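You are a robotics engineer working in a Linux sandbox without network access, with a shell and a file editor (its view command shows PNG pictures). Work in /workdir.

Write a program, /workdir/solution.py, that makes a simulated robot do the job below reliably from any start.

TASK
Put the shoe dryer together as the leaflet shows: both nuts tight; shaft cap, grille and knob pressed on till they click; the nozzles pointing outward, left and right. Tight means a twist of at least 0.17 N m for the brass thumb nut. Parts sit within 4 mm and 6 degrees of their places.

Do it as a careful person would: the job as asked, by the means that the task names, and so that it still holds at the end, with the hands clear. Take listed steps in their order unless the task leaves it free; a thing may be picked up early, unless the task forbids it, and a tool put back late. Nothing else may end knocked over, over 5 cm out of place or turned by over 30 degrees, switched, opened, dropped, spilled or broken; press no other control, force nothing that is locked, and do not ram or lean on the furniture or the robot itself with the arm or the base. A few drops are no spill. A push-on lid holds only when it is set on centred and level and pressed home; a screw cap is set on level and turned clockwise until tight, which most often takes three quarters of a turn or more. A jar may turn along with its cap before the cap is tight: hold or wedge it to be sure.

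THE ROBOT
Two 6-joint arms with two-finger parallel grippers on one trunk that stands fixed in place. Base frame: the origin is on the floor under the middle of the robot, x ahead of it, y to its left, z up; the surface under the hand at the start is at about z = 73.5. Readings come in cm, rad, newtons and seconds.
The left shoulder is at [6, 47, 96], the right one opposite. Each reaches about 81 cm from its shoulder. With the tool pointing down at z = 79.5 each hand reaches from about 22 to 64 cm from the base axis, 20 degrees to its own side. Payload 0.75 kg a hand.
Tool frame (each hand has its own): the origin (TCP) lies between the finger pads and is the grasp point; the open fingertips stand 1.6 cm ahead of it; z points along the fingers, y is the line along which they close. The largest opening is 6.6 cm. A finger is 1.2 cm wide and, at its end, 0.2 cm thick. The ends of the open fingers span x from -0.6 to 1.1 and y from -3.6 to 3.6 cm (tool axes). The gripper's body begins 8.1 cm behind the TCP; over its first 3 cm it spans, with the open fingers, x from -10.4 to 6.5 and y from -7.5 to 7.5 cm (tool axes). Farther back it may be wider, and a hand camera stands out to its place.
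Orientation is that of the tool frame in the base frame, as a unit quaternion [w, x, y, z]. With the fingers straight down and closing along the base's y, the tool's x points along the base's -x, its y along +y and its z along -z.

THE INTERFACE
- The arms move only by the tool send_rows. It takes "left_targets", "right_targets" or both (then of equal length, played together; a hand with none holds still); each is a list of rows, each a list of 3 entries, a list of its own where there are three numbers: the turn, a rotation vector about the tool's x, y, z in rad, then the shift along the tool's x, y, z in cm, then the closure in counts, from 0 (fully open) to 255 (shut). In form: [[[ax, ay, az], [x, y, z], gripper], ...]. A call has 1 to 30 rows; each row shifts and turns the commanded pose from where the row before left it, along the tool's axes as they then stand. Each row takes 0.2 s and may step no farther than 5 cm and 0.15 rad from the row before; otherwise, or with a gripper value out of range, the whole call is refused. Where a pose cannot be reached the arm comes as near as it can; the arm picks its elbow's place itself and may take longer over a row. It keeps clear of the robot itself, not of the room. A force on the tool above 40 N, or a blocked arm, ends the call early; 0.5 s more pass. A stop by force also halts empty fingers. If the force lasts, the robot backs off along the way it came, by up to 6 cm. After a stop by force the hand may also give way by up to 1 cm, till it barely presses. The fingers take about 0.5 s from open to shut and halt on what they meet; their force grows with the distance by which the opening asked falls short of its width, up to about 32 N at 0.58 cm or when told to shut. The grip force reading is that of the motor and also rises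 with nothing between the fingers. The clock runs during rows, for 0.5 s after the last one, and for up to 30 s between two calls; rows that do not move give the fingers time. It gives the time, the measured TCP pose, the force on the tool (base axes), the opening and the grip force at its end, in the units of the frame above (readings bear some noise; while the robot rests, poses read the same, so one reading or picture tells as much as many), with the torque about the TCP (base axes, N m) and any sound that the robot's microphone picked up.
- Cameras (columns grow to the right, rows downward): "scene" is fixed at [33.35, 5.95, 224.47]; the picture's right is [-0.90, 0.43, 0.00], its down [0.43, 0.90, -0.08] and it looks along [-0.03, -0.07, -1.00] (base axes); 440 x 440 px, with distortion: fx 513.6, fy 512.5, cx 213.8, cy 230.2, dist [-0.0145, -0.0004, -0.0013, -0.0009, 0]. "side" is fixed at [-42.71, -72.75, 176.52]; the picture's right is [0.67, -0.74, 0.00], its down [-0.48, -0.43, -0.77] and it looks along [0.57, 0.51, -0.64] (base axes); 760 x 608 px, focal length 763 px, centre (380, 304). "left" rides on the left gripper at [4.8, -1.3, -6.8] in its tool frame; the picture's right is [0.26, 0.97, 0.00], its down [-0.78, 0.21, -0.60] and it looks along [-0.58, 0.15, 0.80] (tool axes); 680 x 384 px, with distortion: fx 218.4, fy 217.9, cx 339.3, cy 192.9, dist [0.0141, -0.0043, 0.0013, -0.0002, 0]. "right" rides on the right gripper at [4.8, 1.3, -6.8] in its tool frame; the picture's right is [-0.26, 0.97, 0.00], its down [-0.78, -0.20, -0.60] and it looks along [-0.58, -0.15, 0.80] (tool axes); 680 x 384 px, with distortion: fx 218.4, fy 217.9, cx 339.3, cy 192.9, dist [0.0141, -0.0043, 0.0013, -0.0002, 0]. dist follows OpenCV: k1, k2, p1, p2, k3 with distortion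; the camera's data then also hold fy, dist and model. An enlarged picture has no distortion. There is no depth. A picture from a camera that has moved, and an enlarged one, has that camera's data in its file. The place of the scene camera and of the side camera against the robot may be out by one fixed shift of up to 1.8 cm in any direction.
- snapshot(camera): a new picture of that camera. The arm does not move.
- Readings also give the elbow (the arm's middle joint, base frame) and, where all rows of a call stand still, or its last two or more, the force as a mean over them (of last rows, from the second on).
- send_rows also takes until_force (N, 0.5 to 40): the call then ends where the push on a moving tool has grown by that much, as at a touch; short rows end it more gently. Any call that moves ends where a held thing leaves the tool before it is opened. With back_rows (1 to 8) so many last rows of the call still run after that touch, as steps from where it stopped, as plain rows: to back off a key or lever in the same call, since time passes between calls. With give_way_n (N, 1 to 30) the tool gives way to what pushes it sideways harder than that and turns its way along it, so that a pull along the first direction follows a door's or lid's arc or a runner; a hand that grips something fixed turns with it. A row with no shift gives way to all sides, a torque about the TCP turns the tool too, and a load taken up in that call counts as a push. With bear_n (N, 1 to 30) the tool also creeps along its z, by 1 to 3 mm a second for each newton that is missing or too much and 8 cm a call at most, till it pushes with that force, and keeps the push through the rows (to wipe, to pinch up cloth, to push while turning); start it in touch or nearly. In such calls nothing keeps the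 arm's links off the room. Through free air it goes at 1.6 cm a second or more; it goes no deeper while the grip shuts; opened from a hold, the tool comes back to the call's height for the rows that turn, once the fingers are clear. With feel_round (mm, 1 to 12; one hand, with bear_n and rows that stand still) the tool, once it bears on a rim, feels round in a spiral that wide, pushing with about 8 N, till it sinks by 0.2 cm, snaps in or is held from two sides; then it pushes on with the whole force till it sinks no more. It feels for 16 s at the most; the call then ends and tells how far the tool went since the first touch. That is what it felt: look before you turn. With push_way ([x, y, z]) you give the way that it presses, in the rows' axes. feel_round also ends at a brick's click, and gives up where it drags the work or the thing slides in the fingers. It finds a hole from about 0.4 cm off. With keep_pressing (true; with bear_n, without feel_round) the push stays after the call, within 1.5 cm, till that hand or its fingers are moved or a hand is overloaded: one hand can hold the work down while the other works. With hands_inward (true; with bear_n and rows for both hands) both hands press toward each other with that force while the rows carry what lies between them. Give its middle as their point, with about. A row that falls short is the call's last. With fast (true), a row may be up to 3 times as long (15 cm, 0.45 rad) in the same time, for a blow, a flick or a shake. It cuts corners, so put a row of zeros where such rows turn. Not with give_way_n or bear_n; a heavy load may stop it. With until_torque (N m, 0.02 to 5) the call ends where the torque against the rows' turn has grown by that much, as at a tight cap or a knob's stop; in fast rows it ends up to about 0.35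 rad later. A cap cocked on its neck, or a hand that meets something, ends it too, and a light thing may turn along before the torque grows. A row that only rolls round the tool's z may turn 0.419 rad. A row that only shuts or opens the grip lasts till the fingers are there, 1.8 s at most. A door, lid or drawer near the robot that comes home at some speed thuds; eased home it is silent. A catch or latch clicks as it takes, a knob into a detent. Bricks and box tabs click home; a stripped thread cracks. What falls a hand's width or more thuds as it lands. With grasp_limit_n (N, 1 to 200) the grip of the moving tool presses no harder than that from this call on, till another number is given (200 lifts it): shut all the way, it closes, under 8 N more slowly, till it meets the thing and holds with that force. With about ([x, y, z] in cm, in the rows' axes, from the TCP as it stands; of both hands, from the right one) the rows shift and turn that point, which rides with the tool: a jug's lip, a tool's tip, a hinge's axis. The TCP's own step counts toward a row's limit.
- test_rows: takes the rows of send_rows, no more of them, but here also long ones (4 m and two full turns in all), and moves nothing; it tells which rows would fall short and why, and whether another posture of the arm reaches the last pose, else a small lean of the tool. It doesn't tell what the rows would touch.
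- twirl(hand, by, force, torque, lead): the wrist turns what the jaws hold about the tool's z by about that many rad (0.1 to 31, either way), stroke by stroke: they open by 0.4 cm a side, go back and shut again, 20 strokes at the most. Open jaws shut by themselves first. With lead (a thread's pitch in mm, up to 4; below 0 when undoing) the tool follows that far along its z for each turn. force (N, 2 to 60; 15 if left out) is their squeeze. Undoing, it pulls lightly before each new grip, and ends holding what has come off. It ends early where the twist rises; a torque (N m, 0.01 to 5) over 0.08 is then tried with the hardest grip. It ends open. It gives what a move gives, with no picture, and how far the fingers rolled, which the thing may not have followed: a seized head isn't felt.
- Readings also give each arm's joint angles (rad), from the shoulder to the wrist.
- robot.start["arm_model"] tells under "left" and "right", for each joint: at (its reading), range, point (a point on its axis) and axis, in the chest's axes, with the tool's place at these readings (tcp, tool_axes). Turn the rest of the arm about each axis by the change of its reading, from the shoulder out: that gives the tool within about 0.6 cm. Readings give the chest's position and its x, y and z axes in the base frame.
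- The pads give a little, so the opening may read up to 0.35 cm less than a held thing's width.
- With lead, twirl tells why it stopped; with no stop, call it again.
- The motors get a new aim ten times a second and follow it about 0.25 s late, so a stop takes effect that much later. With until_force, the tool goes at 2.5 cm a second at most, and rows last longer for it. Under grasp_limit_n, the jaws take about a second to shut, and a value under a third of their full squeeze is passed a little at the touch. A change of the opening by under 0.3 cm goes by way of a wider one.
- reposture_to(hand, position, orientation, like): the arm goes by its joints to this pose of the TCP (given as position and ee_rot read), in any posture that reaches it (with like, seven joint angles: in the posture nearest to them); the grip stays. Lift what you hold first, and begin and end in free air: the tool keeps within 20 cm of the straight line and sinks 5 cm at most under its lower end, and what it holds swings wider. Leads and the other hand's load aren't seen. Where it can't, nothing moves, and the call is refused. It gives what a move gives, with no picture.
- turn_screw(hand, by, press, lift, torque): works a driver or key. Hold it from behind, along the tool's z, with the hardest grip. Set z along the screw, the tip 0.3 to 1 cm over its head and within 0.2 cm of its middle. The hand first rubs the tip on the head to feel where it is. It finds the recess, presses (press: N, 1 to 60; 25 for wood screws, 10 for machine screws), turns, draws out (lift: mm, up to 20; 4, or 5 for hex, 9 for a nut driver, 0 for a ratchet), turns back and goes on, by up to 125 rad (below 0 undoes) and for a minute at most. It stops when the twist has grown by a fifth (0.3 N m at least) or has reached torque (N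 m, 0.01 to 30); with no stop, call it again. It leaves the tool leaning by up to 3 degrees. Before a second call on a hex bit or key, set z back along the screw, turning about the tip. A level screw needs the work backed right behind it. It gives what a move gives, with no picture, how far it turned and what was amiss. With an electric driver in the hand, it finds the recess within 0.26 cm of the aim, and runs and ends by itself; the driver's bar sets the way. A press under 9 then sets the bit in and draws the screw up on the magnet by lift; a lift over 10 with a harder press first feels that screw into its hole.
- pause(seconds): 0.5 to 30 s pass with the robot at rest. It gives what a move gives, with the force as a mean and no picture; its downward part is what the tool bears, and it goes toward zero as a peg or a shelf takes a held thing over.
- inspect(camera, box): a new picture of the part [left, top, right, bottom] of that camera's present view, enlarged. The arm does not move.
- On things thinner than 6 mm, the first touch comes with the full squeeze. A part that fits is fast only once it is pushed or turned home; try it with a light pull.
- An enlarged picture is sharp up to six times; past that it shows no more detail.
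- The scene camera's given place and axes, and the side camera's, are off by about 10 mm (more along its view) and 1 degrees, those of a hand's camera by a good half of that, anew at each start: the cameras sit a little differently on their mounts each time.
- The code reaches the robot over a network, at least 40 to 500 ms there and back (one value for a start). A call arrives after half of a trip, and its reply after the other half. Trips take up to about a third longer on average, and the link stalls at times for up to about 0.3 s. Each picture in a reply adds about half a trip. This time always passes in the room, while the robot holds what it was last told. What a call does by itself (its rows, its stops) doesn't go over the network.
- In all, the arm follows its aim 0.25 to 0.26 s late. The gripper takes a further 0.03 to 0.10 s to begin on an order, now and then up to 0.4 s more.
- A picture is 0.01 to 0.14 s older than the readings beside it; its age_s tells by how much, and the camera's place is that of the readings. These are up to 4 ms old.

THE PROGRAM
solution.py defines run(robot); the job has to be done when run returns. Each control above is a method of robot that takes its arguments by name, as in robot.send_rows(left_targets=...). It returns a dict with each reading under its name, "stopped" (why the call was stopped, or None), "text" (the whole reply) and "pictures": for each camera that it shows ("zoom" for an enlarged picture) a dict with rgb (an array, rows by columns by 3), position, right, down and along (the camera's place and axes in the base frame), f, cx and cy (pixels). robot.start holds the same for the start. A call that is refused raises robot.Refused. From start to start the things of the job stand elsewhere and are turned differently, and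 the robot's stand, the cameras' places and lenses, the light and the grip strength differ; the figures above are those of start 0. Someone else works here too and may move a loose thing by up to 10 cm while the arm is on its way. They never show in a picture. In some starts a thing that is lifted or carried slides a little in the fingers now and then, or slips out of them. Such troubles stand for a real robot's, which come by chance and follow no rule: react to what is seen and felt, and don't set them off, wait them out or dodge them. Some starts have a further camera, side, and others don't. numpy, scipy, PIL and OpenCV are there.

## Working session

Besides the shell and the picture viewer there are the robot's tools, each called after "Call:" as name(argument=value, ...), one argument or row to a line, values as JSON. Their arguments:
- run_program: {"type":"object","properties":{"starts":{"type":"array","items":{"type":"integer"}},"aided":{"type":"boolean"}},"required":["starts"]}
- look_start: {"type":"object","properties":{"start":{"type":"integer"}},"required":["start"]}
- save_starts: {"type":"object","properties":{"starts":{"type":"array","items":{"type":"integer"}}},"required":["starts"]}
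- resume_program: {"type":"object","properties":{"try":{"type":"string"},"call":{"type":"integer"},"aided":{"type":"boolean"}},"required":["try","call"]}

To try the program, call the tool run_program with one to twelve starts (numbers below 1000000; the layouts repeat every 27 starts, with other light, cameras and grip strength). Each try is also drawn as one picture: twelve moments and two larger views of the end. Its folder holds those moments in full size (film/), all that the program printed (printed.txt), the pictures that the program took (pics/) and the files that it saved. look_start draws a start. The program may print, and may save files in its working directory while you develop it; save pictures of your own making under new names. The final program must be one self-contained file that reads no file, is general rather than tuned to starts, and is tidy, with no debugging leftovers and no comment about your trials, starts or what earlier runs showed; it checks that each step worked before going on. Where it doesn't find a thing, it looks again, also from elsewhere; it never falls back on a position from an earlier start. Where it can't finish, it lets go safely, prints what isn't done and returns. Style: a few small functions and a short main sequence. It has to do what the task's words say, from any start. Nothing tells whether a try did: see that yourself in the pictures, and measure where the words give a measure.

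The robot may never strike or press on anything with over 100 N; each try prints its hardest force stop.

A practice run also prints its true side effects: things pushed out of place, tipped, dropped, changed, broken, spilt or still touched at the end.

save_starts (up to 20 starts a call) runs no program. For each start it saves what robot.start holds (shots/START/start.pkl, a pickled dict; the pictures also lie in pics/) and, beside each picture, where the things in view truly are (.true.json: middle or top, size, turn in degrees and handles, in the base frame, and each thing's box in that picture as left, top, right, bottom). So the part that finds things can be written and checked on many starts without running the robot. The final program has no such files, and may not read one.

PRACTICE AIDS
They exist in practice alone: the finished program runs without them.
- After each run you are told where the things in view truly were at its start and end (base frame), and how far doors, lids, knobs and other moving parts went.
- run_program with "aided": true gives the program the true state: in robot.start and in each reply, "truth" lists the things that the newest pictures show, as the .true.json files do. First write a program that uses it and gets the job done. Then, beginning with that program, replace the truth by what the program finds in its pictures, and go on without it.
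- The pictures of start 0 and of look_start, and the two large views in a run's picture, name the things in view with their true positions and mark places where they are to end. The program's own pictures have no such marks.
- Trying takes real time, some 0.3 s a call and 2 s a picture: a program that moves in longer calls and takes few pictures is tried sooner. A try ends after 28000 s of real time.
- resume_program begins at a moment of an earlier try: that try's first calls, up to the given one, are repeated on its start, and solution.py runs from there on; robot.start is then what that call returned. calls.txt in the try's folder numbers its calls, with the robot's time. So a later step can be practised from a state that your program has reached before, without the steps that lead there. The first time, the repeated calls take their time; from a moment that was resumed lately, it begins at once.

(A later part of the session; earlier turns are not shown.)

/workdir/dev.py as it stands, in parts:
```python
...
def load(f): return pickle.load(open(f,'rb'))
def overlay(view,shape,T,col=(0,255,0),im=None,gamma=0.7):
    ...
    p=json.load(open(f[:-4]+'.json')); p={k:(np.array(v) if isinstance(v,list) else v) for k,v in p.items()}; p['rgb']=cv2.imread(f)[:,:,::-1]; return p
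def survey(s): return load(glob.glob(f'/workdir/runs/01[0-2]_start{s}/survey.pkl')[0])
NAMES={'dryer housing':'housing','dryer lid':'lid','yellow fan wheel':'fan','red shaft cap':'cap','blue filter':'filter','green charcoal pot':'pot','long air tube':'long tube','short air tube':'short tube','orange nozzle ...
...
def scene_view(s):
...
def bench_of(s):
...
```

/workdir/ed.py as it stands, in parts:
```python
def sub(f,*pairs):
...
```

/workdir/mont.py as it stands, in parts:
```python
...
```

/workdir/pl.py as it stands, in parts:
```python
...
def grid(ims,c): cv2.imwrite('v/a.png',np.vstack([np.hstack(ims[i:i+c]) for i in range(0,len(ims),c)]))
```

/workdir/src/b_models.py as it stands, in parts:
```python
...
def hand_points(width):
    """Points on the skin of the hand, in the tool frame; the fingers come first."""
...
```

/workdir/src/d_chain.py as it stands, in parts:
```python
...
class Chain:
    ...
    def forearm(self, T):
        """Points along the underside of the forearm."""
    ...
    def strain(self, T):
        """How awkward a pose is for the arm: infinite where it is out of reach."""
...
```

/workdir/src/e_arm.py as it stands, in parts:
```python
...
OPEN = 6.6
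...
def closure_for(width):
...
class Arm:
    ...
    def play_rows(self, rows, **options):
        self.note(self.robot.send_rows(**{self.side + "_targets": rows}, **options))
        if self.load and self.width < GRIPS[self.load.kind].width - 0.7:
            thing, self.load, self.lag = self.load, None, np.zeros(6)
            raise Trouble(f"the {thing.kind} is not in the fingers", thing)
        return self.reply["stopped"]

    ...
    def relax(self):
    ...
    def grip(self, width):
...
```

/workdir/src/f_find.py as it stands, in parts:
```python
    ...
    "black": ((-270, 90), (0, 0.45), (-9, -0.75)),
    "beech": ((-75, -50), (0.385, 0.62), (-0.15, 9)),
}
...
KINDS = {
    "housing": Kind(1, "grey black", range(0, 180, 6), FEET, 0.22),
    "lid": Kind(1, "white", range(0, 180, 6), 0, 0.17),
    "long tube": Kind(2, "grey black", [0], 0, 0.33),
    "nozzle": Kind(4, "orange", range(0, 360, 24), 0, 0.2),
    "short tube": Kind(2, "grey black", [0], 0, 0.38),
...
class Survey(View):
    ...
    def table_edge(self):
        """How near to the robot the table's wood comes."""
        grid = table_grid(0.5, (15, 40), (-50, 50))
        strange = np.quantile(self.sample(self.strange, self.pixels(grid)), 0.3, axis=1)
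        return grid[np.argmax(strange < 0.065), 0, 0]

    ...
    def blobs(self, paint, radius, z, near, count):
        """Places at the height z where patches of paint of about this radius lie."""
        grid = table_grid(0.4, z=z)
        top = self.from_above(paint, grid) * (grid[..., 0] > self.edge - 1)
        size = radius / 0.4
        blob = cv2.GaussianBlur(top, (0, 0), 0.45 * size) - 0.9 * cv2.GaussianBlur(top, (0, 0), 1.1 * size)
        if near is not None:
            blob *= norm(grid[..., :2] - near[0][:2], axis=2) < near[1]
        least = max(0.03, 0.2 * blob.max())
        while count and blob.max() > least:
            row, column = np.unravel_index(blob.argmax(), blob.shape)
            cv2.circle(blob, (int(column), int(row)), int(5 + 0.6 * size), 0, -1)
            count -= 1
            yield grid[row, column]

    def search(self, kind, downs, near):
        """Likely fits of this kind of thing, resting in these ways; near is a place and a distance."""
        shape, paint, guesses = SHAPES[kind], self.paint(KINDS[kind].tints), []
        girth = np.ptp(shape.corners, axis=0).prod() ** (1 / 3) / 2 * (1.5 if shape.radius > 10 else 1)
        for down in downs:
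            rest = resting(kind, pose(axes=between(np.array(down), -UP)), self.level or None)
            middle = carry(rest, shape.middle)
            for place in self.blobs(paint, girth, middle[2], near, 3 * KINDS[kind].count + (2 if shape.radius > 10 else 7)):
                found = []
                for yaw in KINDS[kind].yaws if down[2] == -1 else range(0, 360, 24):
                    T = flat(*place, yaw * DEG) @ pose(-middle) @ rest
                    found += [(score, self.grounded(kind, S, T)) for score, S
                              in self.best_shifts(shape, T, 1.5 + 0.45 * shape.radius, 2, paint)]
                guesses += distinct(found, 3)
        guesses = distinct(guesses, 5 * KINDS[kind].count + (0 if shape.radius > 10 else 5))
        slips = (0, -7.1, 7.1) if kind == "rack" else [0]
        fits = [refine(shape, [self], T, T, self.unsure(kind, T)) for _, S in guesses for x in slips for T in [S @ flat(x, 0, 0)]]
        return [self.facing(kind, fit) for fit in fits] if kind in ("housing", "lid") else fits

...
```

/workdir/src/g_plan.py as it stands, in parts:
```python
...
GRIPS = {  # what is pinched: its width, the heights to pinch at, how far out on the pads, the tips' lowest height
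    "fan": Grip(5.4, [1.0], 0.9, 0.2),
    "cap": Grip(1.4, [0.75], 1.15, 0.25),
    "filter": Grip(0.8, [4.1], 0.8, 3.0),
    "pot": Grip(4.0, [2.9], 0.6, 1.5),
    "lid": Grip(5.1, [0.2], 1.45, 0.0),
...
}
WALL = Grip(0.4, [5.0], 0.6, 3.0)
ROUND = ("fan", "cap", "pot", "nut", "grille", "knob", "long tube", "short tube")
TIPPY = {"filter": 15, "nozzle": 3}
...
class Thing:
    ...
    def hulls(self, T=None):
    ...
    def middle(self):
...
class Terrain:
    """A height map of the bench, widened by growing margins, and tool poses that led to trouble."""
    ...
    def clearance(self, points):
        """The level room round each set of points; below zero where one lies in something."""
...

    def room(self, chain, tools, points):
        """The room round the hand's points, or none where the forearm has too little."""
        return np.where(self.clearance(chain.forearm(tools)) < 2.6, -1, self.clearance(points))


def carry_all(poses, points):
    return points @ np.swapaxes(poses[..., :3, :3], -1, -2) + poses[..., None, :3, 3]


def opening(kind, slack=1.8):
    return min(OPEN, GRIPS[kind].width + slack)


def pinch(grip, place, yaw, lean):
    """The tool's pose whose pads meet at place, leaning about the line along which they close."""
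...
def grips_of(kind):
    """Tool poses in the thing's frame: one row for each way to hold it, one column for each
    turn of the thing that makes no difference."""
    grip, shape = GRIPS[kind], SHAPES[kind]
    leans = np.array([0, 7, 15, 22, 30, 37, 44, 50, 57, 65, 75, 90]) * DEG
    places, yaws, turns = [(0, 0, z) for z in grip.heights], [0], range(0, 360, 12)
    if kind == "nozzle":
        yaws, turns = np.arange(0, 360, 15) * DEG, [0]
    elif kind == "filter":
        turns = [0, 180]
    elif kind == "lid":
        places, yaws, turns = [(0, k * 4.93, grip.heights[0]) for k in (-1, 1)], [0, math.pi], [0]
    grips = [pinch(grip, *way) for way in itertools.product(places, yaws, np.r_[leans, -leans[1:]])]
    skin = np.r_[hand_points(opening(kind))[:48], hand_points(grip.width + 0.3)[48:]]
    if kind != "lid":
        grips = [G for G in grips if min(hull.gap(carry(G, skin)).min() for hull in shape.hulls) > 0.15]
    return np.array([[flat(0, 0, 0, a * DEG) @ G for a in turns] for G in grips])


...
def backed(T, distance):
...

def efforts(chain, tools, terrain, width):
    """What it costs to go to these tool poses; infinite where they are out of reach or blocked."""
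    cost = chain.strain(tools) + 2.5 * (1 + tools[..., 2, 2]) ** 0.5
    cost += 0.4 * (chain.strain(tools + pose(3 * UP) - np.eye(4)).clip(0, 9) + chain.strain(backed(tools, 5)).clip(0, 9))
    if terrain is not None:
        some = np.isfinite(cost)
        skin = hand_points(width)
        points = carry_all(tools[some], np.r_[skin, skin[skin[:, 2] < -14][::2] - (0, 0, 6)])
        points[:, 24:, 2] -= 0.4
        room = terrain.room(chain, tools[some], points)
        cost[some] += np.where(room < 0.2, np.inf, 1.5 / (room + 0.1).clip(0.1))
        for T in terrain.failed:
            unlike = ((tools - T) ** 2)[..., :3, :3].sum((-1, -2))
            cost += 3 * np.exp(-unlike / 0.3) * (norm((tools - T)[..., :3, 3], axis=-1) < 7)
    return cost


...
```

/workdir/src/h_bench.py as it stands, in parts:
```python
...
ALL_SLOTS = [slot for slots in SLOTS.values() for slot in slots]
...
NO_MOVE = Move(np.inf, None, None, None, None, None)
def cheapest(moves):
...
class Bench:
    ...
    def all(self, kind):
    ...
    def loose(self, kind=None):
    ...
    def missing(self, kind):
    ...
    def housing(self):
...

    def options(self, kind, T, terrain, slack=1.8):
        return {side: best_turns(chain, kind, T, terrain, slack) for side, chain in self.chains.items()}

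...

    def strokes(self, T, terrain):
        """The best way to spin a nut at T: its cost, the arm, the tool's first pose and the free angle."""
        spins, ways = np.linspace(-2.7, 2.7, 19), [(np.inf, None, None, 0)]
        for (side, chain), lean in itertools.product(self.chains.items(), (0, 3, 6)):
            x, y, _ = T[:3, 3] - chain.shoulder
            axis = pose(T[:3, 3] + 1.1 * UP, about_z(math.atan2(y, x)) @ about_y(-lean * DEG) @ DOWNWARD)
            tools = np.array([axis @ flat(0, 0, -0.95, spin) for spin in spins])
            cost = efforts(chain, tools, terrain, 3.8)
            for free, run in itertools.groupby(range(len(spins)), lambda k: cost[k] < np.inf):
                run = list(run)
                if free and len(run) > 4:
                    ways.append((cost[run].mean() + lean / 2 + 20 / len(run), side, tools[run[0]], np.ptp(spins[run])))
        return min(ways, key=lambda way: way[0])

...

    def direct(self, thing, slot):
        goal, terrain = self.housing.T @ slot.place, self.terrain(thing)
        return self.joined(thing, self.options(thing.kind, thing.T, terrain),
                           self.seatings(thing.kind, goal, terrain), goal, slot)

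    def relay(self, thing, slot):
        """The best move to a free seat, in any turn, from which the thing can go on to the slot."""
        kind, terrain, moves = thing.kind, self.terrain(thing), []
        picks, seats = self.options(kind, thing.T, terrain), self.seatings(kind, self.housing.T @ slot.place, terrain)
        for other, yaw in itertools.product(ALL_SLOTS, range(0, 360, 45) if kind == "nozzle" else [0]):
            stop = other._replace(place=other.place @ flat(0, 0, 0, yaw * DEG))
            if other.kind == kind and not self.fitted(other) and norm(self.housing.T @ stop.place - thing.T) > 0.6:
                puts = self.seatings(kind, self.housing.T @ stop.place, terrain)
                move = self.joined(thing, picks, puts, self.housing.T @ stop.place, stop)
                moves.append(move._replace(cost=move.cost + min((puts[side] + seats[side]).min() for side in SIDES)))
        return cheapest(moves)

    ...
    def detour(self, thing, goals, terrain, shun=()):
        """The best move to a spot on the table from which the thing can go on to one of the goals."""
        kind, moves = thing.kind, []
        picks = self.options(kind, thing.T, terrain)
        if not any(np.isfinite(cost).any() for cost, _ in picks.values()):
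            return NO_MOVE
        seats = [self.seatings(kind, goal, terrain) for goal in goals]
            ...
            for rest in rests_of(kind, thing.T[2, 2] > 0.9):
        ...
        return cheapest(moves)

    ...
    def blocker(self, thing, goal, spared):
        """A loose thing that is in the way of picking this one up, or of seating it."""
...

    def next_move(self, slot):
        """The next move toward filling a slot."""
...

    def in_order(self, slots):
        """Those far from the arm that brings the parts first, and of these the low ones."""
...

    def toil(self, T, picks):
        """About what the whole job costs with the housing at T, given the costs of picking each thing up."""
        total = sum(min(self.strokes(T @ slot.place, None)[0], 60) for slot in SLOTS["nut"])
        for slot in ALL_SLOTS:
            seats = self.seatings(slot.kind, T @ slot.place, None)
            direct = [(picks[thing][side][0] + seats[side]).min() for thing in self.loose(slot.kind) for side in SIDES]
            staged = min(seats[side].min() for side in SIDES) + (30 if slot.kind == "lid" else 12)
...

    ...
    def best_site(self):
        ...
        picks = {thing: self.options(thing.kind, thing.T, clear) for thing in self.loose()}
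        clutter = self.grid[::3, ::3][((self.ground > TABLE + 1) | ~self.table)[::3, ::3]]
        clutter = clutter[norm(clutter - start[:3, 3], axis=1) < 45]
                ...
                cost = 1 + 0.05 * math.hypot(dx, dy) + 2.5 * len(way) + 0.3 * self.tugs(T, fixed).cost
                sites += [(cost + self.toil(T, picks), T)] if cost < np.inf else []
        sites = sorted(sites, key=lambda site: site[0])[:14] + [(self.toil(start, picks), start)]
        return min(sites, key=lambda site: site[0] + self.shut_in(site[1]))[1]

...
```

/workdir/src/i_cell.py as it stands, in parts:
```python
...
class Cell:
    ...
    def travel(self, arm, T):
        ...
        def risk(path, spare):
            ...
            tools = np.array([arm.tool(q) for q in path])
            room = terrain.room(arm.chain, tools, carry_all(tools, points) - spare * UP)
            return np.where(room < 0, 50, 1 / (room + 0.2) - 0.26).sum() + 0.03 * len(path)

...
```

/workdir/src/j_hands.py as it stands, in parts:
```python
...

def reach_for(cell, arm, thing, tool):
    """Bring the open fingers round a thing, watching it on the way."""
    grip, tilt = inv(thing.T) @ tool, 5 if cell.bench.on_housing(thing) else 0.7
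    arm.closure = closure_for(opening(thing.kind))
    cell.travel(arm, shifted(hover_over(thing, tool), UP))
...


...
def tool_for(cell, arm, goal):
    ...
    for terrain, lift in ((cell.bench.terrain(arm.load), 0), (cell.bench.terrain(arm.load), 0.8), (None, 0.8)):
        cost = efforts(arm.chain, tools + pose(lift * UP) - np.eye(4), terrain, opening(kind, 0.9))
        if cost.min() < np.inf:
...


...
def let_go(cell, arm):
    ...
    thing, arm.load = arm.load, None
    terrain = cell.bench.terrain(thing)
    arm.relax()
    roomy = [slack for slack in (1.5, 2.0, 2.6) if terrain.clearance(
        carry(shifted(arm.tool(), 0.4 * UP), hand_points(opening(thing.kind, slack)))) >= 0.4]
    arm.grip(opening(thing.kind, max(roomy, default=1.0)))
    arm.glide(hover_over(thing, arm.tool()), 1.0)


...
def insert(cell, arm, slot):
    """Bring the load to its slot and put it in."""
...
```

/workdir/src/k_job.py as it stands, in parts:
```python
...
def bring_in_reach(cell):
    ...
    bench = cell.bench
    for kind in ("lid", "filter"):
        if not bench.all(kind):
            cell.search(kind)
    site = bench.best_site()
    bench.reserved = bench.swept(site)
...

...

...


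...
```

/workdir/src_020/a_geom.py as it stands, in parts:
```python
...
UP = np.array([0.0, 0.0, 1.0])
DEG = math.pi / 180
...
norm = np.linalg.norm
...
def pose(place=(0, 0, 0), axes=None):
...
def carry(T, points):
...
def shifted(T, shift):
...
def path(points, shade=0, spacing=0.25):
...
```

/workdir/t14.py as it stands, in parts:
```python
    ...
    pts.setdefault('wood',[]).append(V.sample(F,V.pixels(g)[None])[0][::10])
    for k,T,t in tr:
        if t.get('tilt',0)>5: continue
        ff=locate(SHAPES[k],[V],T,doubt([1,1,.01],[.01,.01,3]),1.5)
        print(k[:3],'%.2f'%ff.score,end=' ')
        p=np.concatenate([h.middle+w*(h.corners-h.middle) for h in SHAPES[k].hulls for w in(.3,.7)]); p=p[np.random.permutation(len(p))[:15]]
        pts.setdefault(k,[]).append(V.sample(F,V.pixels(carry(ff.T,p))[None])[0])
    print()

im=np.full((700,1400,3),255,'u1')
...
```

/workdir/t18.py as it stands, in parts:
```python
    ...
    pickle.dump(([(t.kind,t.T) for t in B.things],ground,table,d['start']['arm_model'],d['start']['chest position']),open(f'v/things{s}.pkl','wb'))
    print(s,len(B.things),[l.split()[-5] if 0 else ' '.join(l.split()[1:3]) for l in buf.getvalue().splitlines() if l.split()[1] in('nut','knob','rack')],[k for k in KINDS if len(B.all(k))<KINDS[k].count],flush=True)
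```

View /workdir/v/a.png

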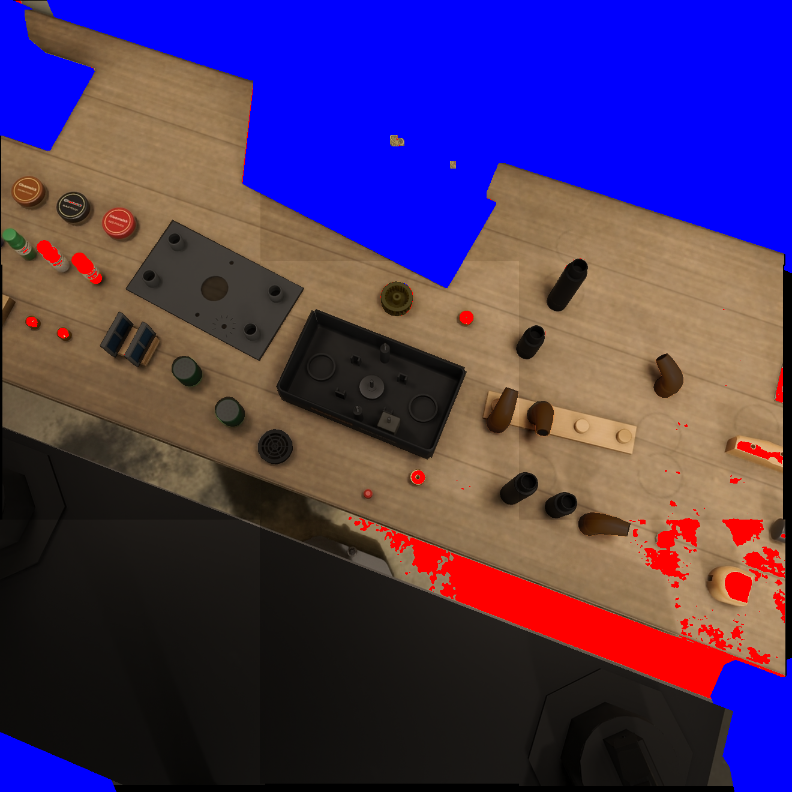

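```bash
cd /workdir; cat > /tmp/e1.py <<'E'
import sys; sys.path.insert(0,'/workdir')
from ed import sub
sub('src/f_find.py','''        if near is not None:
            blob *= norm(grid[..., :2] - near[0][:2], axis=2) < near[1]
''','''        blob *= np.interp(abs(grid[..., 1]), (46, 54), (1, 0.6))
        if near is not None:
            blob *= norm(grid[..., :2] - near[0][:2], axis=2) < near[1]
''',
'''        for down in downs:
            rest =''','''        spare = 2 if shape.radius > 10 else 7 if shape.radius > 3 else 14
        for down in downs:
            rest =''',
"3 * KINDS[kind].count + (2 if shape.radius > 10 else 7)):","3 * KINDS[kind].count + spare):",
"5 * KINDS[kind].count + (0 if shape.radius > 10 else 5))","5 * KINDS[kind].count + spare - 2)",
"strange < 0.065","strange < 0.06",
'"beech": ((-75, -50), (0.385, 0.62), (-0.15, 9)),','"beech": ((-75, -50), (0.375, 0.62), (-0.15, 9)),')
sub('src/g_plan.py','def opening(kind, slack=1.8):','def opening(kind, slack=1.1):',
'''    grips = [pinch(grip, *way) for way in itertools.product(places, yaws, np.r_[leans, -leans[1:]])]
    skin = np.r_[hand_points(opening(kind))[:48]''','''    stances = list(itertools.product(places, yaws)) + [(SPOUT, yaw) for yaw in (0, math.pi) if kind == "nozzle"]
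    grips = [pinch(grip, place, yaw, lean) for place, yaw in stances for lean in np.r_[leans, -leans[1:]]]
    skin = np.r_[hand_points(opening(kind, 1.8))[:48]''',
'WALL = Grip','SPOUT = (1.9, 0, 5.6)\nWALL = Grip')
s=open('src/g_plan.py').read()
a=s.index('def efforts')
s=s[:a]+'''def crowding(tools, terrain, width):
    """A cost for the hand's nearness to things; infinite where it is blocked, or its way out is."""
    skin = hand_points(width)
    points = carry_all(tools, np.r_[skin, skin[skin[:, 2] < -14][::2] - (0, 0, 6)])
    points[..., 24:, 2] -= 0.4
    room = terrain.clearance(points)
    return np.where(room < 0.2, np.inf, 1.5 / (room + 0.1).clip(0.1))


def efforts(chain, tools, terrain, width):
    """What it costs to go to these tool poses; infinite where they are out of reach or blocked."""
    cost = chain.strain(tools) + 2.5 * (1 + tools[..., 2, 2]).clip(0) ** 0.5
    some = np.isfinite(cost)
    near = tools[some]
    cost[some] += 0.4 * (chain.strain(near + pose(3 * UP) - np.eye(4)).clip(0, 9) + chain.strain(backed(near, 5)).clip(0, 9))
    if terrain is not None:
        cost[some] += np.where(terrain.clearance(chain.forearm(near)) < 2.6, np.inf, crowding(near, terrain, width))
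        for T in terrain.failed:
            unlike = ((near - T) ** 2)[:, :3, :3].sum((1, 2))
            cost[some] += 3 * np.exp(-unlike / 0.3) * (norm((near - T)[:, :3, 3], axis=1) < 7)
    return cost


def best_turns(chain, kind, T, terrain, extra=0):
    """For each grip of a thing at T: its least cost and the tool's pose for that."""
    grips = grips_of(kind)
    tools = T @ grips
    cost = efforts(chain, tools, terrain, opening(kind)) + extra + 3 * (kind == "nozzle") * (grips[..., 2, 3] > 4.5)
    return cost.min(1), tools[np.arange(len(tools)), cost.argmin(1)]
'''
a=s.index('    def room(self'); b=s.index('def carry_all')
s=s[:a].rstrip()+'\n\n\n'+s[b:]
open('src/g_plan.py','w').write(s)
sub('src/i_cell.py','''            room = terrain.room(arm.chain, tools, carry_all(tools, points) - spare * UP)
''','''            room = terrain.clearance(carry_all(tools, points) - spare * UP)
            room[terrain.clearance(arm.chain.forearm(tools)) < 2.6] = -1
''')
s=open('src/h_bench.py').read()
a=s.index('    def options'); b=s.index('    def strokes')
s=s[:a]+'''    def options(self, kind, T, terrain, extra=0):
        return {side: best_turns(chain, kind, T, terrain, extra) for side, chain in self.chains.items()}

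    def seatings(self, kind, goal, terrain, extra=0):
        """Per arm, the cost of seating a part with each grip."""
        leans = np.arccos(-grips_of(kind)[:, 0, 2, 2].clip(-1, 1))
        return {side: cost + leans for side, (cost, _) in self.options(kind, goal, terrain, extra).items()}

'''+s[b:]
a=s.index('    def next_move'); b=s.index('    def in_order')
s=s[:a]+'''    def next_move(self, slot, brushed=()):
        """The next move toward filling a slot; if need be, one that brushes other loose parts."""
        goal, things = self.housing.T @ slot.place, self.loose(slot.kind)
        terrains = {thing: self.terrain(thing, *brushed) for thing in things}
        move = cheapest(self.direct(thing, slot, terrains[thing]) for thing in things)
        if move.cost < 16:
            return move
        staged = cheapest(self.relay(thing, slot, terrains[thing]) for thing in things)
        if slot.kind not in TIPPY or staged.cost > 30:
            staged = cheapest([staged] + [self.detour(thing, [goal], terrains[thing]) for thing in things])
        if min(move.cost, staged.cost - 3) < 30:
            return move if move.cost < staged.cost + 3 else staged
        for thing in things:
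            other = None if brushed else self.blocker(thing, goal, [thing])
            aside = self.aside(other, [thing.middle(), goal[:3, 3]], [thing]) if other else NO_MOVE
            if aside.cost < np.inf:
                return aside
        near = [t for t in self.loose() if min(norm(t.middle() - thing.middle()) for thing in things) < 9]
        best = cheapest([move, staged])
        return best if best.cost < np.inf or brushed else self.next_move(slot, near)

'''+s[b:]
open('src/h_bench.py','w').write(s)
sub('src/h_bench.py','''    def direct(self, thing, slot):
        goal, terrain = self.housing.T @ slot.place, self.terrain(thing)
''','''    def direct(self, thing, slot, terrain):
        goal = self.housing.T @ slot.place
''','def relay(self, thing, slot):','def relay(self, thing, slot, terrain):','kind, terrain, moves = thing.kind, self.terrain(thing), []\n        picks, seats','kind, moves = thing.kind, []\n        picks, seats',
'''    def toil(self, T, picks):
        """About what the whole job costs with the housing at T, given the costs of picking each thing up."""''','''    def toil(self, T, picks, cramps):
        """About what the job costs with the housing at T, given the costs of each pick and of each slot's tightness."""''',
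'''        for slot in ALL_SLOTS:
            seats = self.seatings(slot.kind, T @ slot.place, None)
''','''        for slot, cramp in zip(ALL_SLOTS, cramps):
            seats = self.seatings(slot.kind, T @ slot.place, None, cramp)
''',
'''        clutter = self.grid[::3''','''        box = Terrain(np.zeros_like(self.ground), self.housing.hulls())
        cramps = [crowding(start @ slot.place @ grips_of(slot.kind), box, opening(slot.kind)) for slot in ALL_SLOTS]
        clutter = self.grid[::3''',
'self.toil(T, picks), T)]','self.toil(T, picks, cramps), T)]','self.toil(start, picks), start','self.toil(start, picks, cramps), start')
sub('src/j_hands.py','''def reach_for(cell''','''def roomy_opening(cell, thing, tool, slacks):
    """The widest of these openings for which there is room round a thing."""
    terrain, tool = cell.bench.terrain(thing), shifted(tool, 0.4 * UP)
    widths = [opening(thing.kind, slack) for slack in slacks]
    return max((w for w in widths if terrain.clearance(carry(tool, hand_points(w))) >= 0.4), default=opening(thing.kind))


def reach_for(cell''',
'closure_for(opening(thing.kind))','closure_for(roomy_opening(cell, thing, tool, (1.45, 1.8)))',
'opening(kind, 0.9))','opening(kind))',
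'''    terrain = cell.bench.terrain(thing)
    arm.relax()
    roomy = [slack for slack in (1.5, 2.0, 2.6) if terrain.clearance(
        carry(shifted(arm.tool(), 0.4 * UP), hand_points(opening(thing.kind, slack)))) >= 0.4]
    arm.grip(opening(thing.kind, max(roomy, default=1.0)))
''','''    arm.relax()
    arm.grip(roomy_opening(cell, thing, arm.tool(), (1.5, 2.0, 2.6)))
''')
sub('src/e_arm.py','''self.width < GRIPS[self.load.kind].width - 0.7:''','''self.width < 0.7 * GRIPS[self.load.kind].width - 0.4:''')
sub('src/k_job.py','''    for kind in ("lid", "filter"):
        if not bench.all(kind):
            cell.search(kind)
''','''    for kind in GRIPS:
        for _ in range(bench.missing(kind)):
            cell.search(kind)
''')
E
python /tmp/e1.py; rm -f v/fail*
(python t18.py 12 22; python t20.py 12 1 7 11 22 3) > v/t20a.log 2>&1 & (python t20.py 13 4 15 14 5 16 2) > v/t20b.log 2>&1; wait; cat v/t20?.log; python t22.py $(ls v/fail* | sed 's/v.fail//;s/.pkl//')
```

```text
12 22 ['nut 0.82', 'nut 0.69', 'knob 0.67', 'rack 0.38'] []
22 22 ['nut 0.72', 'nut 0.62', 'knob 0.36', 'rack 0.29'] []
12: H(45,2)->(35,4) h=0 [16s] ~nut ~cap ~grille tug l6 | ~fan l7 l0 ~filter ~filter ~filter ~filter LOOP:filter l0 l15 l0 l0 r15[2,5.4] r44[2,5.4] l0 r0 r44 r37 r44 r15 r38 r44 r1 r2 extra=8 43s
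1: H(50,-9)->(40,-11) h=0 [9s] ~pot ~fan ~nozzle tug r4 | r0 r7 ~filter r15 ~filter r22 r0 r22 l30 r0[2,5.4] l22[2,5.4] r0 r15 r15 r22 r37 r30 r22 r16 r2 r46 extra=5 26s
7: H(43,1)->(33,3) h=0 [19s] tug l3 | l0 r7 l7 l7 l15 l0 l0 r15[2,5.4] l30[2,5.4] r0 r0 r37 r30 r0 l44 r38 r38 r10 FAIL:nozzle extra=0 26s
11: H(49,-8)->(35,-8) h=0 [12s] ~grille ~nut ~nut ~fan tug r8 | r7 r44 ~filter r15 ~filter ~filter ~filter ~filter LOOP:filter r22 l0 l15 r0[2,5.4] r0[2,5.4] r0 r15 r15 r0 r0 r37 r13 r28 r2 r36 extra=9 40s
22: H(46,-8)->(38,-6) h=0 [22s] ~fan tug r3 | r0 l22 ^filter r0 l15 r15 l7 l7 l7[3,5.4] r0[2,5.4] r0 r22 r15 r7 r0 FAIL:long tube r34 r2 r7 FAIL:nozzle extra=2 32s
3: H(53,2)->(43,4) h=0 [12s] ~nut ~fan ~cap tug l4 | l0 l0 ^filter r15(c17) l0 l30 l0 l7 l0[2,5.4] r37[5,5.4] r22 r30 r44 r22 r22 r0 r52 r51 r42 r23 extra=4 30s
13: H(44,6)->(38,8) h=0 [17s] ~nut ~fan tug l3 | l0 r22 ~filter ~filter ~filter ~filter LOOP:filter l7 l7 l7 l0 l0[2,5.4] l7[2,5.4] r37 r22 r65 l30 r7 r0 l22 ^nozzle l30 r15 FAIL:nozzle extra=7 51s
4: H(39,-9)->(39,-9) h=0 [7s] l22 r30 ^filter r0 l15 r0 l22 l22 r0[2,5.4] r7[2,5.4] r0 r7 r15 r0 r22 r0 r22 r2 r1 r2 extra=1 13s
15: H(50,-2)->(38,-4) h=0 [15s] ~long tube ~pot ~fan tug r8 | l22 r0 ^filter r0 l7 l0 r0 l7 l7[2,5.4] r7[4,5.4] r0 r15 r15 r30 r44 r0 r32 r15 r20 r33 extra=4 35s
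14: H(48,-10)->(36,-10) h=0 [14s] ~nut ~grille ~fan tug r8 | r0 l30 ~filter ~filter ~filter ~filter LOOP:filter ~filter ~filter ~filter ~filter LOOP:filter l0 r30 l22 r0[2,5.4] r30[2,5.4] r0 ~nozzle r15 r22 r0 r30 r0 r16 r28 r3 ^nozzle r30 extra=13 60s
5: H(46,-2)->(36,-4) h=0 [25s] ~nut ~short tube ~knob ~fan tug r6 | l15 l37 ^filter r0 l0 l30 l0 l7 r0[3,5.4] ~short tube r22[2,5.4] r0 r0 r22 r15 r0 r0 r7 r31 r4 r16 extra=6 56s
16: H(55,12)->(45,14) h=0 [14s] ~short tube ~cap ~fan tug l3 | l0 l7 l0 ~filter ~filter ~filter ~filter LOOP:filter l15 l7 l0 l0[2,5.4] l15[2,5.4] r44 r30 ~long tube l0 l0 r57(c13) r30 l33 ^nozzle l30 ^nozzle l37 ^nozzle r50 extra=11 48s
2: H(44,6)->(36,4) h=0 [17s] ~pot ~grille tug l6 | l30(c15) l0 ~filter ~filter ~filter ~filter LOOP:filter l0 l15 l0 l0 l0[2,5.4] l0[2,5.4] r15 l0 r44 r37 r44 r15 r37 ^nozzle l15 r16 r6 extra=7 43s
11_fil goal [34.93 -4.29 74.1 ] [1. 0.]
   [42.5 39.5 73.5] 1.0 l pick 0.4(11)/0.0 seat inf(0)/1.1(21) both inf | r pick inf(0)/inf seat inf(0)/0.0(23) both inf |
12_fan goal [35.34  4.28 75.49] [-0.03 -1.  ]
   [61.57  3.89 73.5 ] 1.0 l pick 3.8(5)/3.4 seat 0.8(9)/0.0(23) both inf | r pick inf(0)/inf seat 2.4(8)/0.7(23) both inf |
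12_fil goal [35.2   0.08 74.09] [ 1.   -0.03]
   [52.1 10.7 73.5] 1.0 l pick 0.9(7)/0.5 seat inf(0)/0.0(23) both inf | r pick inf(0)/inf seat inf(0)/0.0(23) both inf |
   [38.4  44.93 74.1 ] 1.0 l pick 0.4(11)/0.0 seat inf(0)/0.0(23) both inf | r pick inf(0)/inf seat inf(0)/0.0(23) both inf |
13_fil goal [37.99  4.28 74.11] [ 1. -0.]
   [31.71 41.26 74.1 ] 1.0 l pick 0.4(11)/0.0 seat inf(0)/0.0(23) both inf | r pick inf(0)/inf seat inf(0)/1.7(20) both inf |
   [53.7 18.7 73.5] 1.0 l pick 0.9(9)/0.2 seat inf(0)/0.0(23) both inf | r pick inf(0)/inf seat inf(0)/1.7(20) both inf |
13_noz goal [33.98 -1.72 86.01] [-0. -1.]
   [ 35.46 -32.55  78.95] -0.9 l pick inf(0)/inf seat 3.1(111)/0.3(278) both inf | r pick 3.6(1)/1.9 seat 4.0(106)/0.0(228) both inf |
14_fil goal [ 36.01 -14.09  74.09] [1.   0.02]
   [39.3 36.3 73.5] 1.0 l pick 0.4(12)/0.0 seat inf(0)/inf(0) both inf | r pick inf(0)/inf seat 5.0(5)/0.0(21) both inf |
   [41.78 25.83 74.1 ] 1.0 l pick 0.4(11)/0.0 seat inf(0)/inf(0) both inf | r pick inf(0)/inf seat 5.0(5)/0.0(21) both inf |
14_kno goal [ 30.83 -15.18  80.09] [ 0.02 -1.  ]
   [ 65.06 -34.71  73.5 ] 1.0 l pick inf(0)/inf seat 2.9(9)/1.8(16) both inf | r pick inf(0)/0.7 seat 1.2(17)/0.0(23) both inf |
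14_noz goal [ 32.12 -20.16  85.99] [ 0.02 -1.  ]
   [ 55.3 -19.7  75.9] -0.21 l pick inf(0)/inf seat 4.4(58)/2.7(94) both inf | r pick 1.2(3)/0.4 seat 2.4(196)/0.0(407) both inf |
15_fil goal [38.61 -8.58 74.09] [-0.99 -0.14]
   [28.12 32.58 74.1 ] 1.0 l pick 1.2(12)/0.0 seat inf(0)/inf(0) both inf | r pick inf(0)/inf seat 5.0(5)/0.0(21) both inf |
   [27.33 36.82 74.1 ] 1.0 l pick 1.3(10)/0.1 seat inf(0)/inf(0) both inf | r pick inf(0)/inf seat 5.0(5)/0.0(21) both inf |
16_fil goal [44.37 18.49 74.09] [0.99 0.1 ]
   [32.9 53.9 73.5] 1.0 l pick 0.4(10)/0.0 seat inf(0)/0.0(22) both inf | r pick inf(0)/inf seat inf(0)/inf(0) both inf |
16_lon goal [47.72 24.88 80.09] [ 0.1  -0.99]
   [ 49.29 -34.06  73.5 ] 1.0 l pick inf(0)/inf seat 0.4(83)/0.0(84) both inf | r pick 0.4(76)/0.0 seat inf(0)/inf(0) both inf |
   [71.84 -7.35 73.5 ] 1.0 l pick inf(0)/inf seat 0.4(83)/0.0(84) both inf | r pick 9.7(5)/8.9 seat inf(0)/inf(0) both inf |
16_noz goal [41.9   3.75 86.  ] [ 0.1  -0.99]
   [ 66.72 -19.85  76.08] -0.27 l pick inf(0)/inf seat 3.1(127)/0.3(283) both inf | r pick 1.7(27)/1.3 seat 3.8(84)/1.1(134) both inf |
1_fil goal [40.02 -6.99 74.1 ] [ 1.   -0.07]
   [34.81 34.4  74.1 ] 1.0 l pick 0.4(11)/0.0 seat inf(0)/3.3(15) both inf | r pick inf(0)/inf seat 5.0(7)/0.0(23) both inf |
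22_fil goal [42.43 -6.27 74.1 ] [-0.02 -1.  ]
   [34.11 28.44 74.1 ] 1.0 l pick 1.2(17)/0.0 seat inf(0)/2.1(16) both inf | r pick inf(0)/inf seat 5.0(5)/0.0(21) both inf |
   [34.18 24.17 74.1 ] 1.0 l pick 0.8(18)/0.0 seat inf(0)/2.1(16) both inf | r pick inf(0)/inf seat 5.0(5)/0.0(21) both inf |
22_lon goal [ 27.96 -10.02  80.1 ] [-1.    0.02]
   [84.65 -3.65 75.2 ] 0.0 l pick inf(0)/inf seat 1.5(62)/1.1(76) both inf | r pick inf(0)/inf seat 0.4(81)/0.0(84) both inf |
22_noz goal [ 27.96 -10.02  92.  ] [-1.    0.02]
   [ 33.06 -49.25  79.15] -0.93 l pick inf(0)/inf seat 4.0(101)/1.8(129) both inf | r pick inf(0)/2.0 seat 1.7(333)/0.0(356) both inf |
2_fil goal [35.99  0.3  74.11] [1. 0.]
   [32.02 33.48 74.1 ] 1.0 l pick 0.4(11)/0.0 seat inf(0)/0.0(23) both inf | r pick inf(0)/inf seat inf(0)/0.1(23) both inf |
   [29.7 25.1 73.5] 1.0 l pick 0.4(17)/0.0 seat inf(0)/0.0(23) both inf | r pick inf(0)/inf seat inf(0)/0.1(23) both inf |
2_noz goal [39.95 14.71 92.01] [-0.  1.]
   [ 53.21 -15.36  73.43] 1.0 l pick inf(0)/inf seat 1.7(286)/0.0(320) both inf | r pick 2.3(39)/0.5 seat 4.0(85)/2.4(105) both inf |
   [ 53.12 -24.72  73.44] 1.0 l pick inf(0)/inf seat 1.7(286)/0.0(320) both inf | r pick 0.6(108)/0.0 seat 4.0(85)/2.4(105) both inf |
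   [ 45.95 -11.67  74.3 ] 1.0 l pick inf(0)/3.4 seat 1.7(286)/0.0(320) both inf | r pick 1.7(23)/0.0 seat 4.0(85)/2.4(105) both inf |
3_fil goal [44.6  -0.03 74.11] [-0.87 -0.5 ]
   [35.77 41.52 74.1 ] 1.0 l pick 1.2(11)/0.0 seat inf(0)/inf(0) both inf | r pick inf(0)/inf seat 6.0(4)/1.0(14) both inf |
   [37.73 45.41 74.1 ] 1.0 l pick 1.2(13)/0.0 seat inf(0)/inf(0) both inf | r pick inf(0)/inf seat 6.0(4)/1.0(14) both inf |
4_fil goal [43.36 -9.44 74.11] [-0.05 -1.  ]
   [31.25 31.87 74.1 ] 1.0 l pick 0.8(10)/0.0 seat inf(0)/3.4(13) both inf | r pick inf(0)/inf seat 5.0(5)/0.0(21) both inf |
   [32.12 36.26 74.1 ] 1.0 l pick 0.8(11)/0.0 seat inf(0)/3.4(13) both inf | r pick inf(0)/inf seat 5.0(5)/0.0(21) both inf |
5_fil goal [36.48 -7.97 74.1 ] [1.   0.07]
   [30.42 23.97 74.1 ] 1.0 l pick 0.8(18)/0.0 seat inf(0)/5.6(11) both inf | r pick inf(0)/inf seat 5.0(5)/0.0(23) both inf |
   [30.3  28.37 74.1 ] 1.0 l pick 0.8(15)/0.0 seat inf(0)/5.6(11) both inf | r pick inf(0)/inf seat 5.0(5)/0.0(23) both inf |
5_nut goal [30.59 -4.18 80.09] [ 0.07 -1.  ]
   [ 30.29 -31.95  73.5 ] 1.0 l pick inf(0)/inf seat 1.4(16)/0.3(23) both inf | r pick inf(0)/0.1 seat 1.2(16)/0.0(23) both inf |
7_noz goal [30.56 -7.78 86.01] [ 0.19 -0.98]
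   [ 71.5  -17.08  73.47] 1.0 l pick inf(0)/inf seat 3.1(98)/0.7(250) both inf | r pick inf(0)/inf seat 2.7(173)/0.0(342) both inf |
```

```bash
cd /workdir; cat > /tmp/e1.py <<'E'
import sys; sys.path.insert(0,'/workdir')
from ed import sub
sub('src/g_plan.py','''def opening(kind, slack=1.1):
    return min(OPEN, GRIPS[kind].width + slack)''','''def opening(kind, slack=None):
    return min(OPEN, GRIPS[kind].width + (slack or (0.7 if kind == "filter" else 1.1)))''')
sub('src/j_hands.py','(1.45, 1.8)','(1.1, 1.45, 1.8)','(1.5, 2.0, 2.6)','(1.1, 1.5, 2.0, 2.6)')
sub('dev.py',"runs/01[0-2]_start{s}/survey.pkl","runs/*_start{s}/survey.pkl")
sub('t18.py',"""    print(s,len(B.things)""","""    bad=[]
    for k,T,t in tr:
        c=np.array(t['centre']); ds=[norm((x.middle()-c)[:2]) for x in B.all(k)]
        if not ds or min(ds)>(1.2 if k!='nozzle' else 1.6 if t.get('tilt',0)<5 else 3.5): bad.append((k,c[:2].tolist(),np.round(min(ds,default=99),1)))
        elif k=='nozzle' and abs(math.acos(B.all(k)[np.argmin(ds)].T[2,2])/DEG-t.get('tilt',0))>15: bad.append((k,c[:2].tolist(),'tilt'))
    if bad: print('BAD',bad,'\\n',buf.getvalue())
    print(s,len(B.things)""")
E
python /tmp/e1.py; python t18.py 22; ls runs | head -80; ls exp; cat exp/e10.py 2>/dev/null | head -30; grep -l survey.pkl exp/*
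```

```text
BAD [('long tube', [52.2, -62.0], np.float64(34.5)), ('short tube', [53.2, -44.3], np.float64(1.9)), ('nozzle', [33.1, -45.8], np.float64(2.2)), ('nozzle', [31.8, -54.8], np.float64(3.2))] 
   found housing 0.33 [49.12 -5.26 73.7 ] 1.0
  found housing 0.3 [46.23 -8.2  73.7 ] 1.0
  found lid 0.22 [50.58 17.73 73.5 ] 1.0
  found long tube 0.36 [ 54.34 -27.54  73.5 ] 1.0
  found long tube 0.51 [84.65 -3.65 75.2 ] 0.0
  found nozzle 0.54 [ 49.52 -36.45  73.45] 1.0
  found nozzle 0.51 [ 36.19 -30.14  73.46] 1.0
  found nozzle 0.49 [ 35.2  -43.93  73.35] 1.0
  found nozzle 0.44 [ 33.06 -49.25  79.15] -0.93
  found short tube 0.49 [ 53.25 -42.42  73.5 ] 1.0
  found short tube 0.45 [ 34.46 -22.41  73.5 ] 1.0
  found filter 0.59 [34.11 28.44 74.1 ] 1.0
  found filter 0.58 [34.18 24.17 74.1 ] 1.0
  found pot 0.44 [31.66 14.18 73.5 ] 1.0
  found pot 0.43 [35.65  6.69 73.5 ] 1.0
  found fan 0.57 [27.09 -0.24 73.5 ] 1.0
  found grille 0.43 [ 25.89 -27.73  73.5 ] 1.0
  found nut 0.72 [23.12 14.38 73.5 ] 1.0
  found nut 0.62 [ 27.57 -44.32  73.5 ] 1.0
  found knob 0.36 [ 62.33 -32.03  73.5 ] 1.0
  found cap 0.57 [25.91  7.97 73.5 ] 1.0
  found rack 0.29 [ 44.11 -41.41  73.5 ] 1.0

22 22 ['nut 0.72', 'nut 0.62', 'knob 0.36', 'rack 0.29'] []
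003_start2
004_start2
005_start2
006_start2
007_start2
007_start5
007_start7
007_start9
008_start2
008_start9
009_start2
010_start0
010_start1
010_start2
011_start10
011_start11
011_start12
011_start13
011_start14
011_start3
011_start4
011_start5
011_start6
011_start7
011_start8
011_start9
012_start15
012_start16
012_start17
012_start18
012_start19
012_start20
012_start21
012_start22
012_start23
012_start24
012_start25
012_start26
013_start19
014_start19
015_start19
016_start19
017_start19
018_start19
019_start19
020_start0
020_start19
020_start7
020_start9
021_start19
body.py
common.py
e1.py
e2.py
e3.py
e4.py
e5.py
e6.py
e7.py
e8.py
full.py
r.py
exp/e3.py
```

```bash
cd /workdir; cat exp/e3.py; cat build.py; rm -f v/a.png; python - <<'E'
from dev import *
d,m,V,tr=scene_view(22); im=V.rgb[:,:,::-1].copy(); B=bench_of(22)
for t in B.things: overlay(V,t.shape,t.T,im=im)
cv2.imwrite('v/a.png',im)
E
```

```text
import pickle
np.set_printoptions(precision=2,suppress=True,linewidth=200)
def down(x,y,z,yaw=0): return pose((x,y,z),about_z(yaw)@about_y(math.pi))
def run(robot):
    import sys; sys.stdout=open('log.txt','w')
    cal=Calibration(robot.start); arms=[Arm(robot,s,cal) for s in SIDES]; out={'truth':list(robot.start['truth']),'hand':[]}
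    for arm,k in zip(arms,(1,-1)):
        arm.swing(arm.joints_for(shifted(arm.tool(),UP*6)),arm.joints_for(down(24,k*66,106,0)))
        ok=arm.find_fingers()
    out['tiles']=[]
    for u in(0,146,292):
        for v in(0,146,292):
            r=robot.inspect(camera='scene',box=[u,v,u+148,v+148]); out['tiles'].append(r['pictures']['zoom']); out['truth']+=r['truth']
    for arm,k in zip(arms,(1,-1)):
        for x,y,yaw in((30,42,0),(48,40,0),(44,14,-0.6),(28,12,-0.6)):
            arm.swing(arm.joints_for(down(x,k*y,106,k*yaw)))
            r=robot.inspect(camera=arm.side,box=[0,0,680,384]); out['hand'].append((arm.side,arm.q,arm.camera(),arm.tool(),r['pictures']['zoom']))
        arm.swing(arm.joints_for(down(24,k*66,106,0)))
        q0=arm.q.copy(); d=np.array([3,-4,4,3,3,3])*DEG; e=[]
        for j in range(5):
            q=q0+d*(1-j%2); arm.swing(q); e.append((q-arm.q)*np.sign(d)*(1-2*(j%2)))
        out[arm.side+'play']=(PLAY+np.mean(e[1:],0)/2)/DEG
    out['state']=cal.state,cal.cover; out['start']=robot.start
    pickle.dump(out,open('survey.pkl','wb'))
    sys.stdout.close(); sys.stdout=sys.__stdout__
"""build.py [--final] [--upto LETTER] [extra files]: concatenate src/*.py (+extras) into solution.py"""
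import sys,glob,re
a=sys.argv[1:]; final='--final' in a; a=[x for x in a if x!='--final']; upto='z'
if '--upto' in a: i=a.index('--upto'); upto=a[i+1]; del a[i:i+2]
t=''.join(open(f).read() for f in [f for f in sorted(glob.glob('/workdir/src/*.py')) if f.split('/')[-1][0]<=upto]+a)
if final: t=''.join(l for l in t.splitlines(True) if not l.rstrip().endswith('#dbg')); t=re.sub(r'\n{4,}','\n\n\n',t).rstrip()+'\n'
compile(t,'solution.py','exec'); open('/workdir/solution.py','w').write(t); print(len(t.splitlines()),'lines')
```

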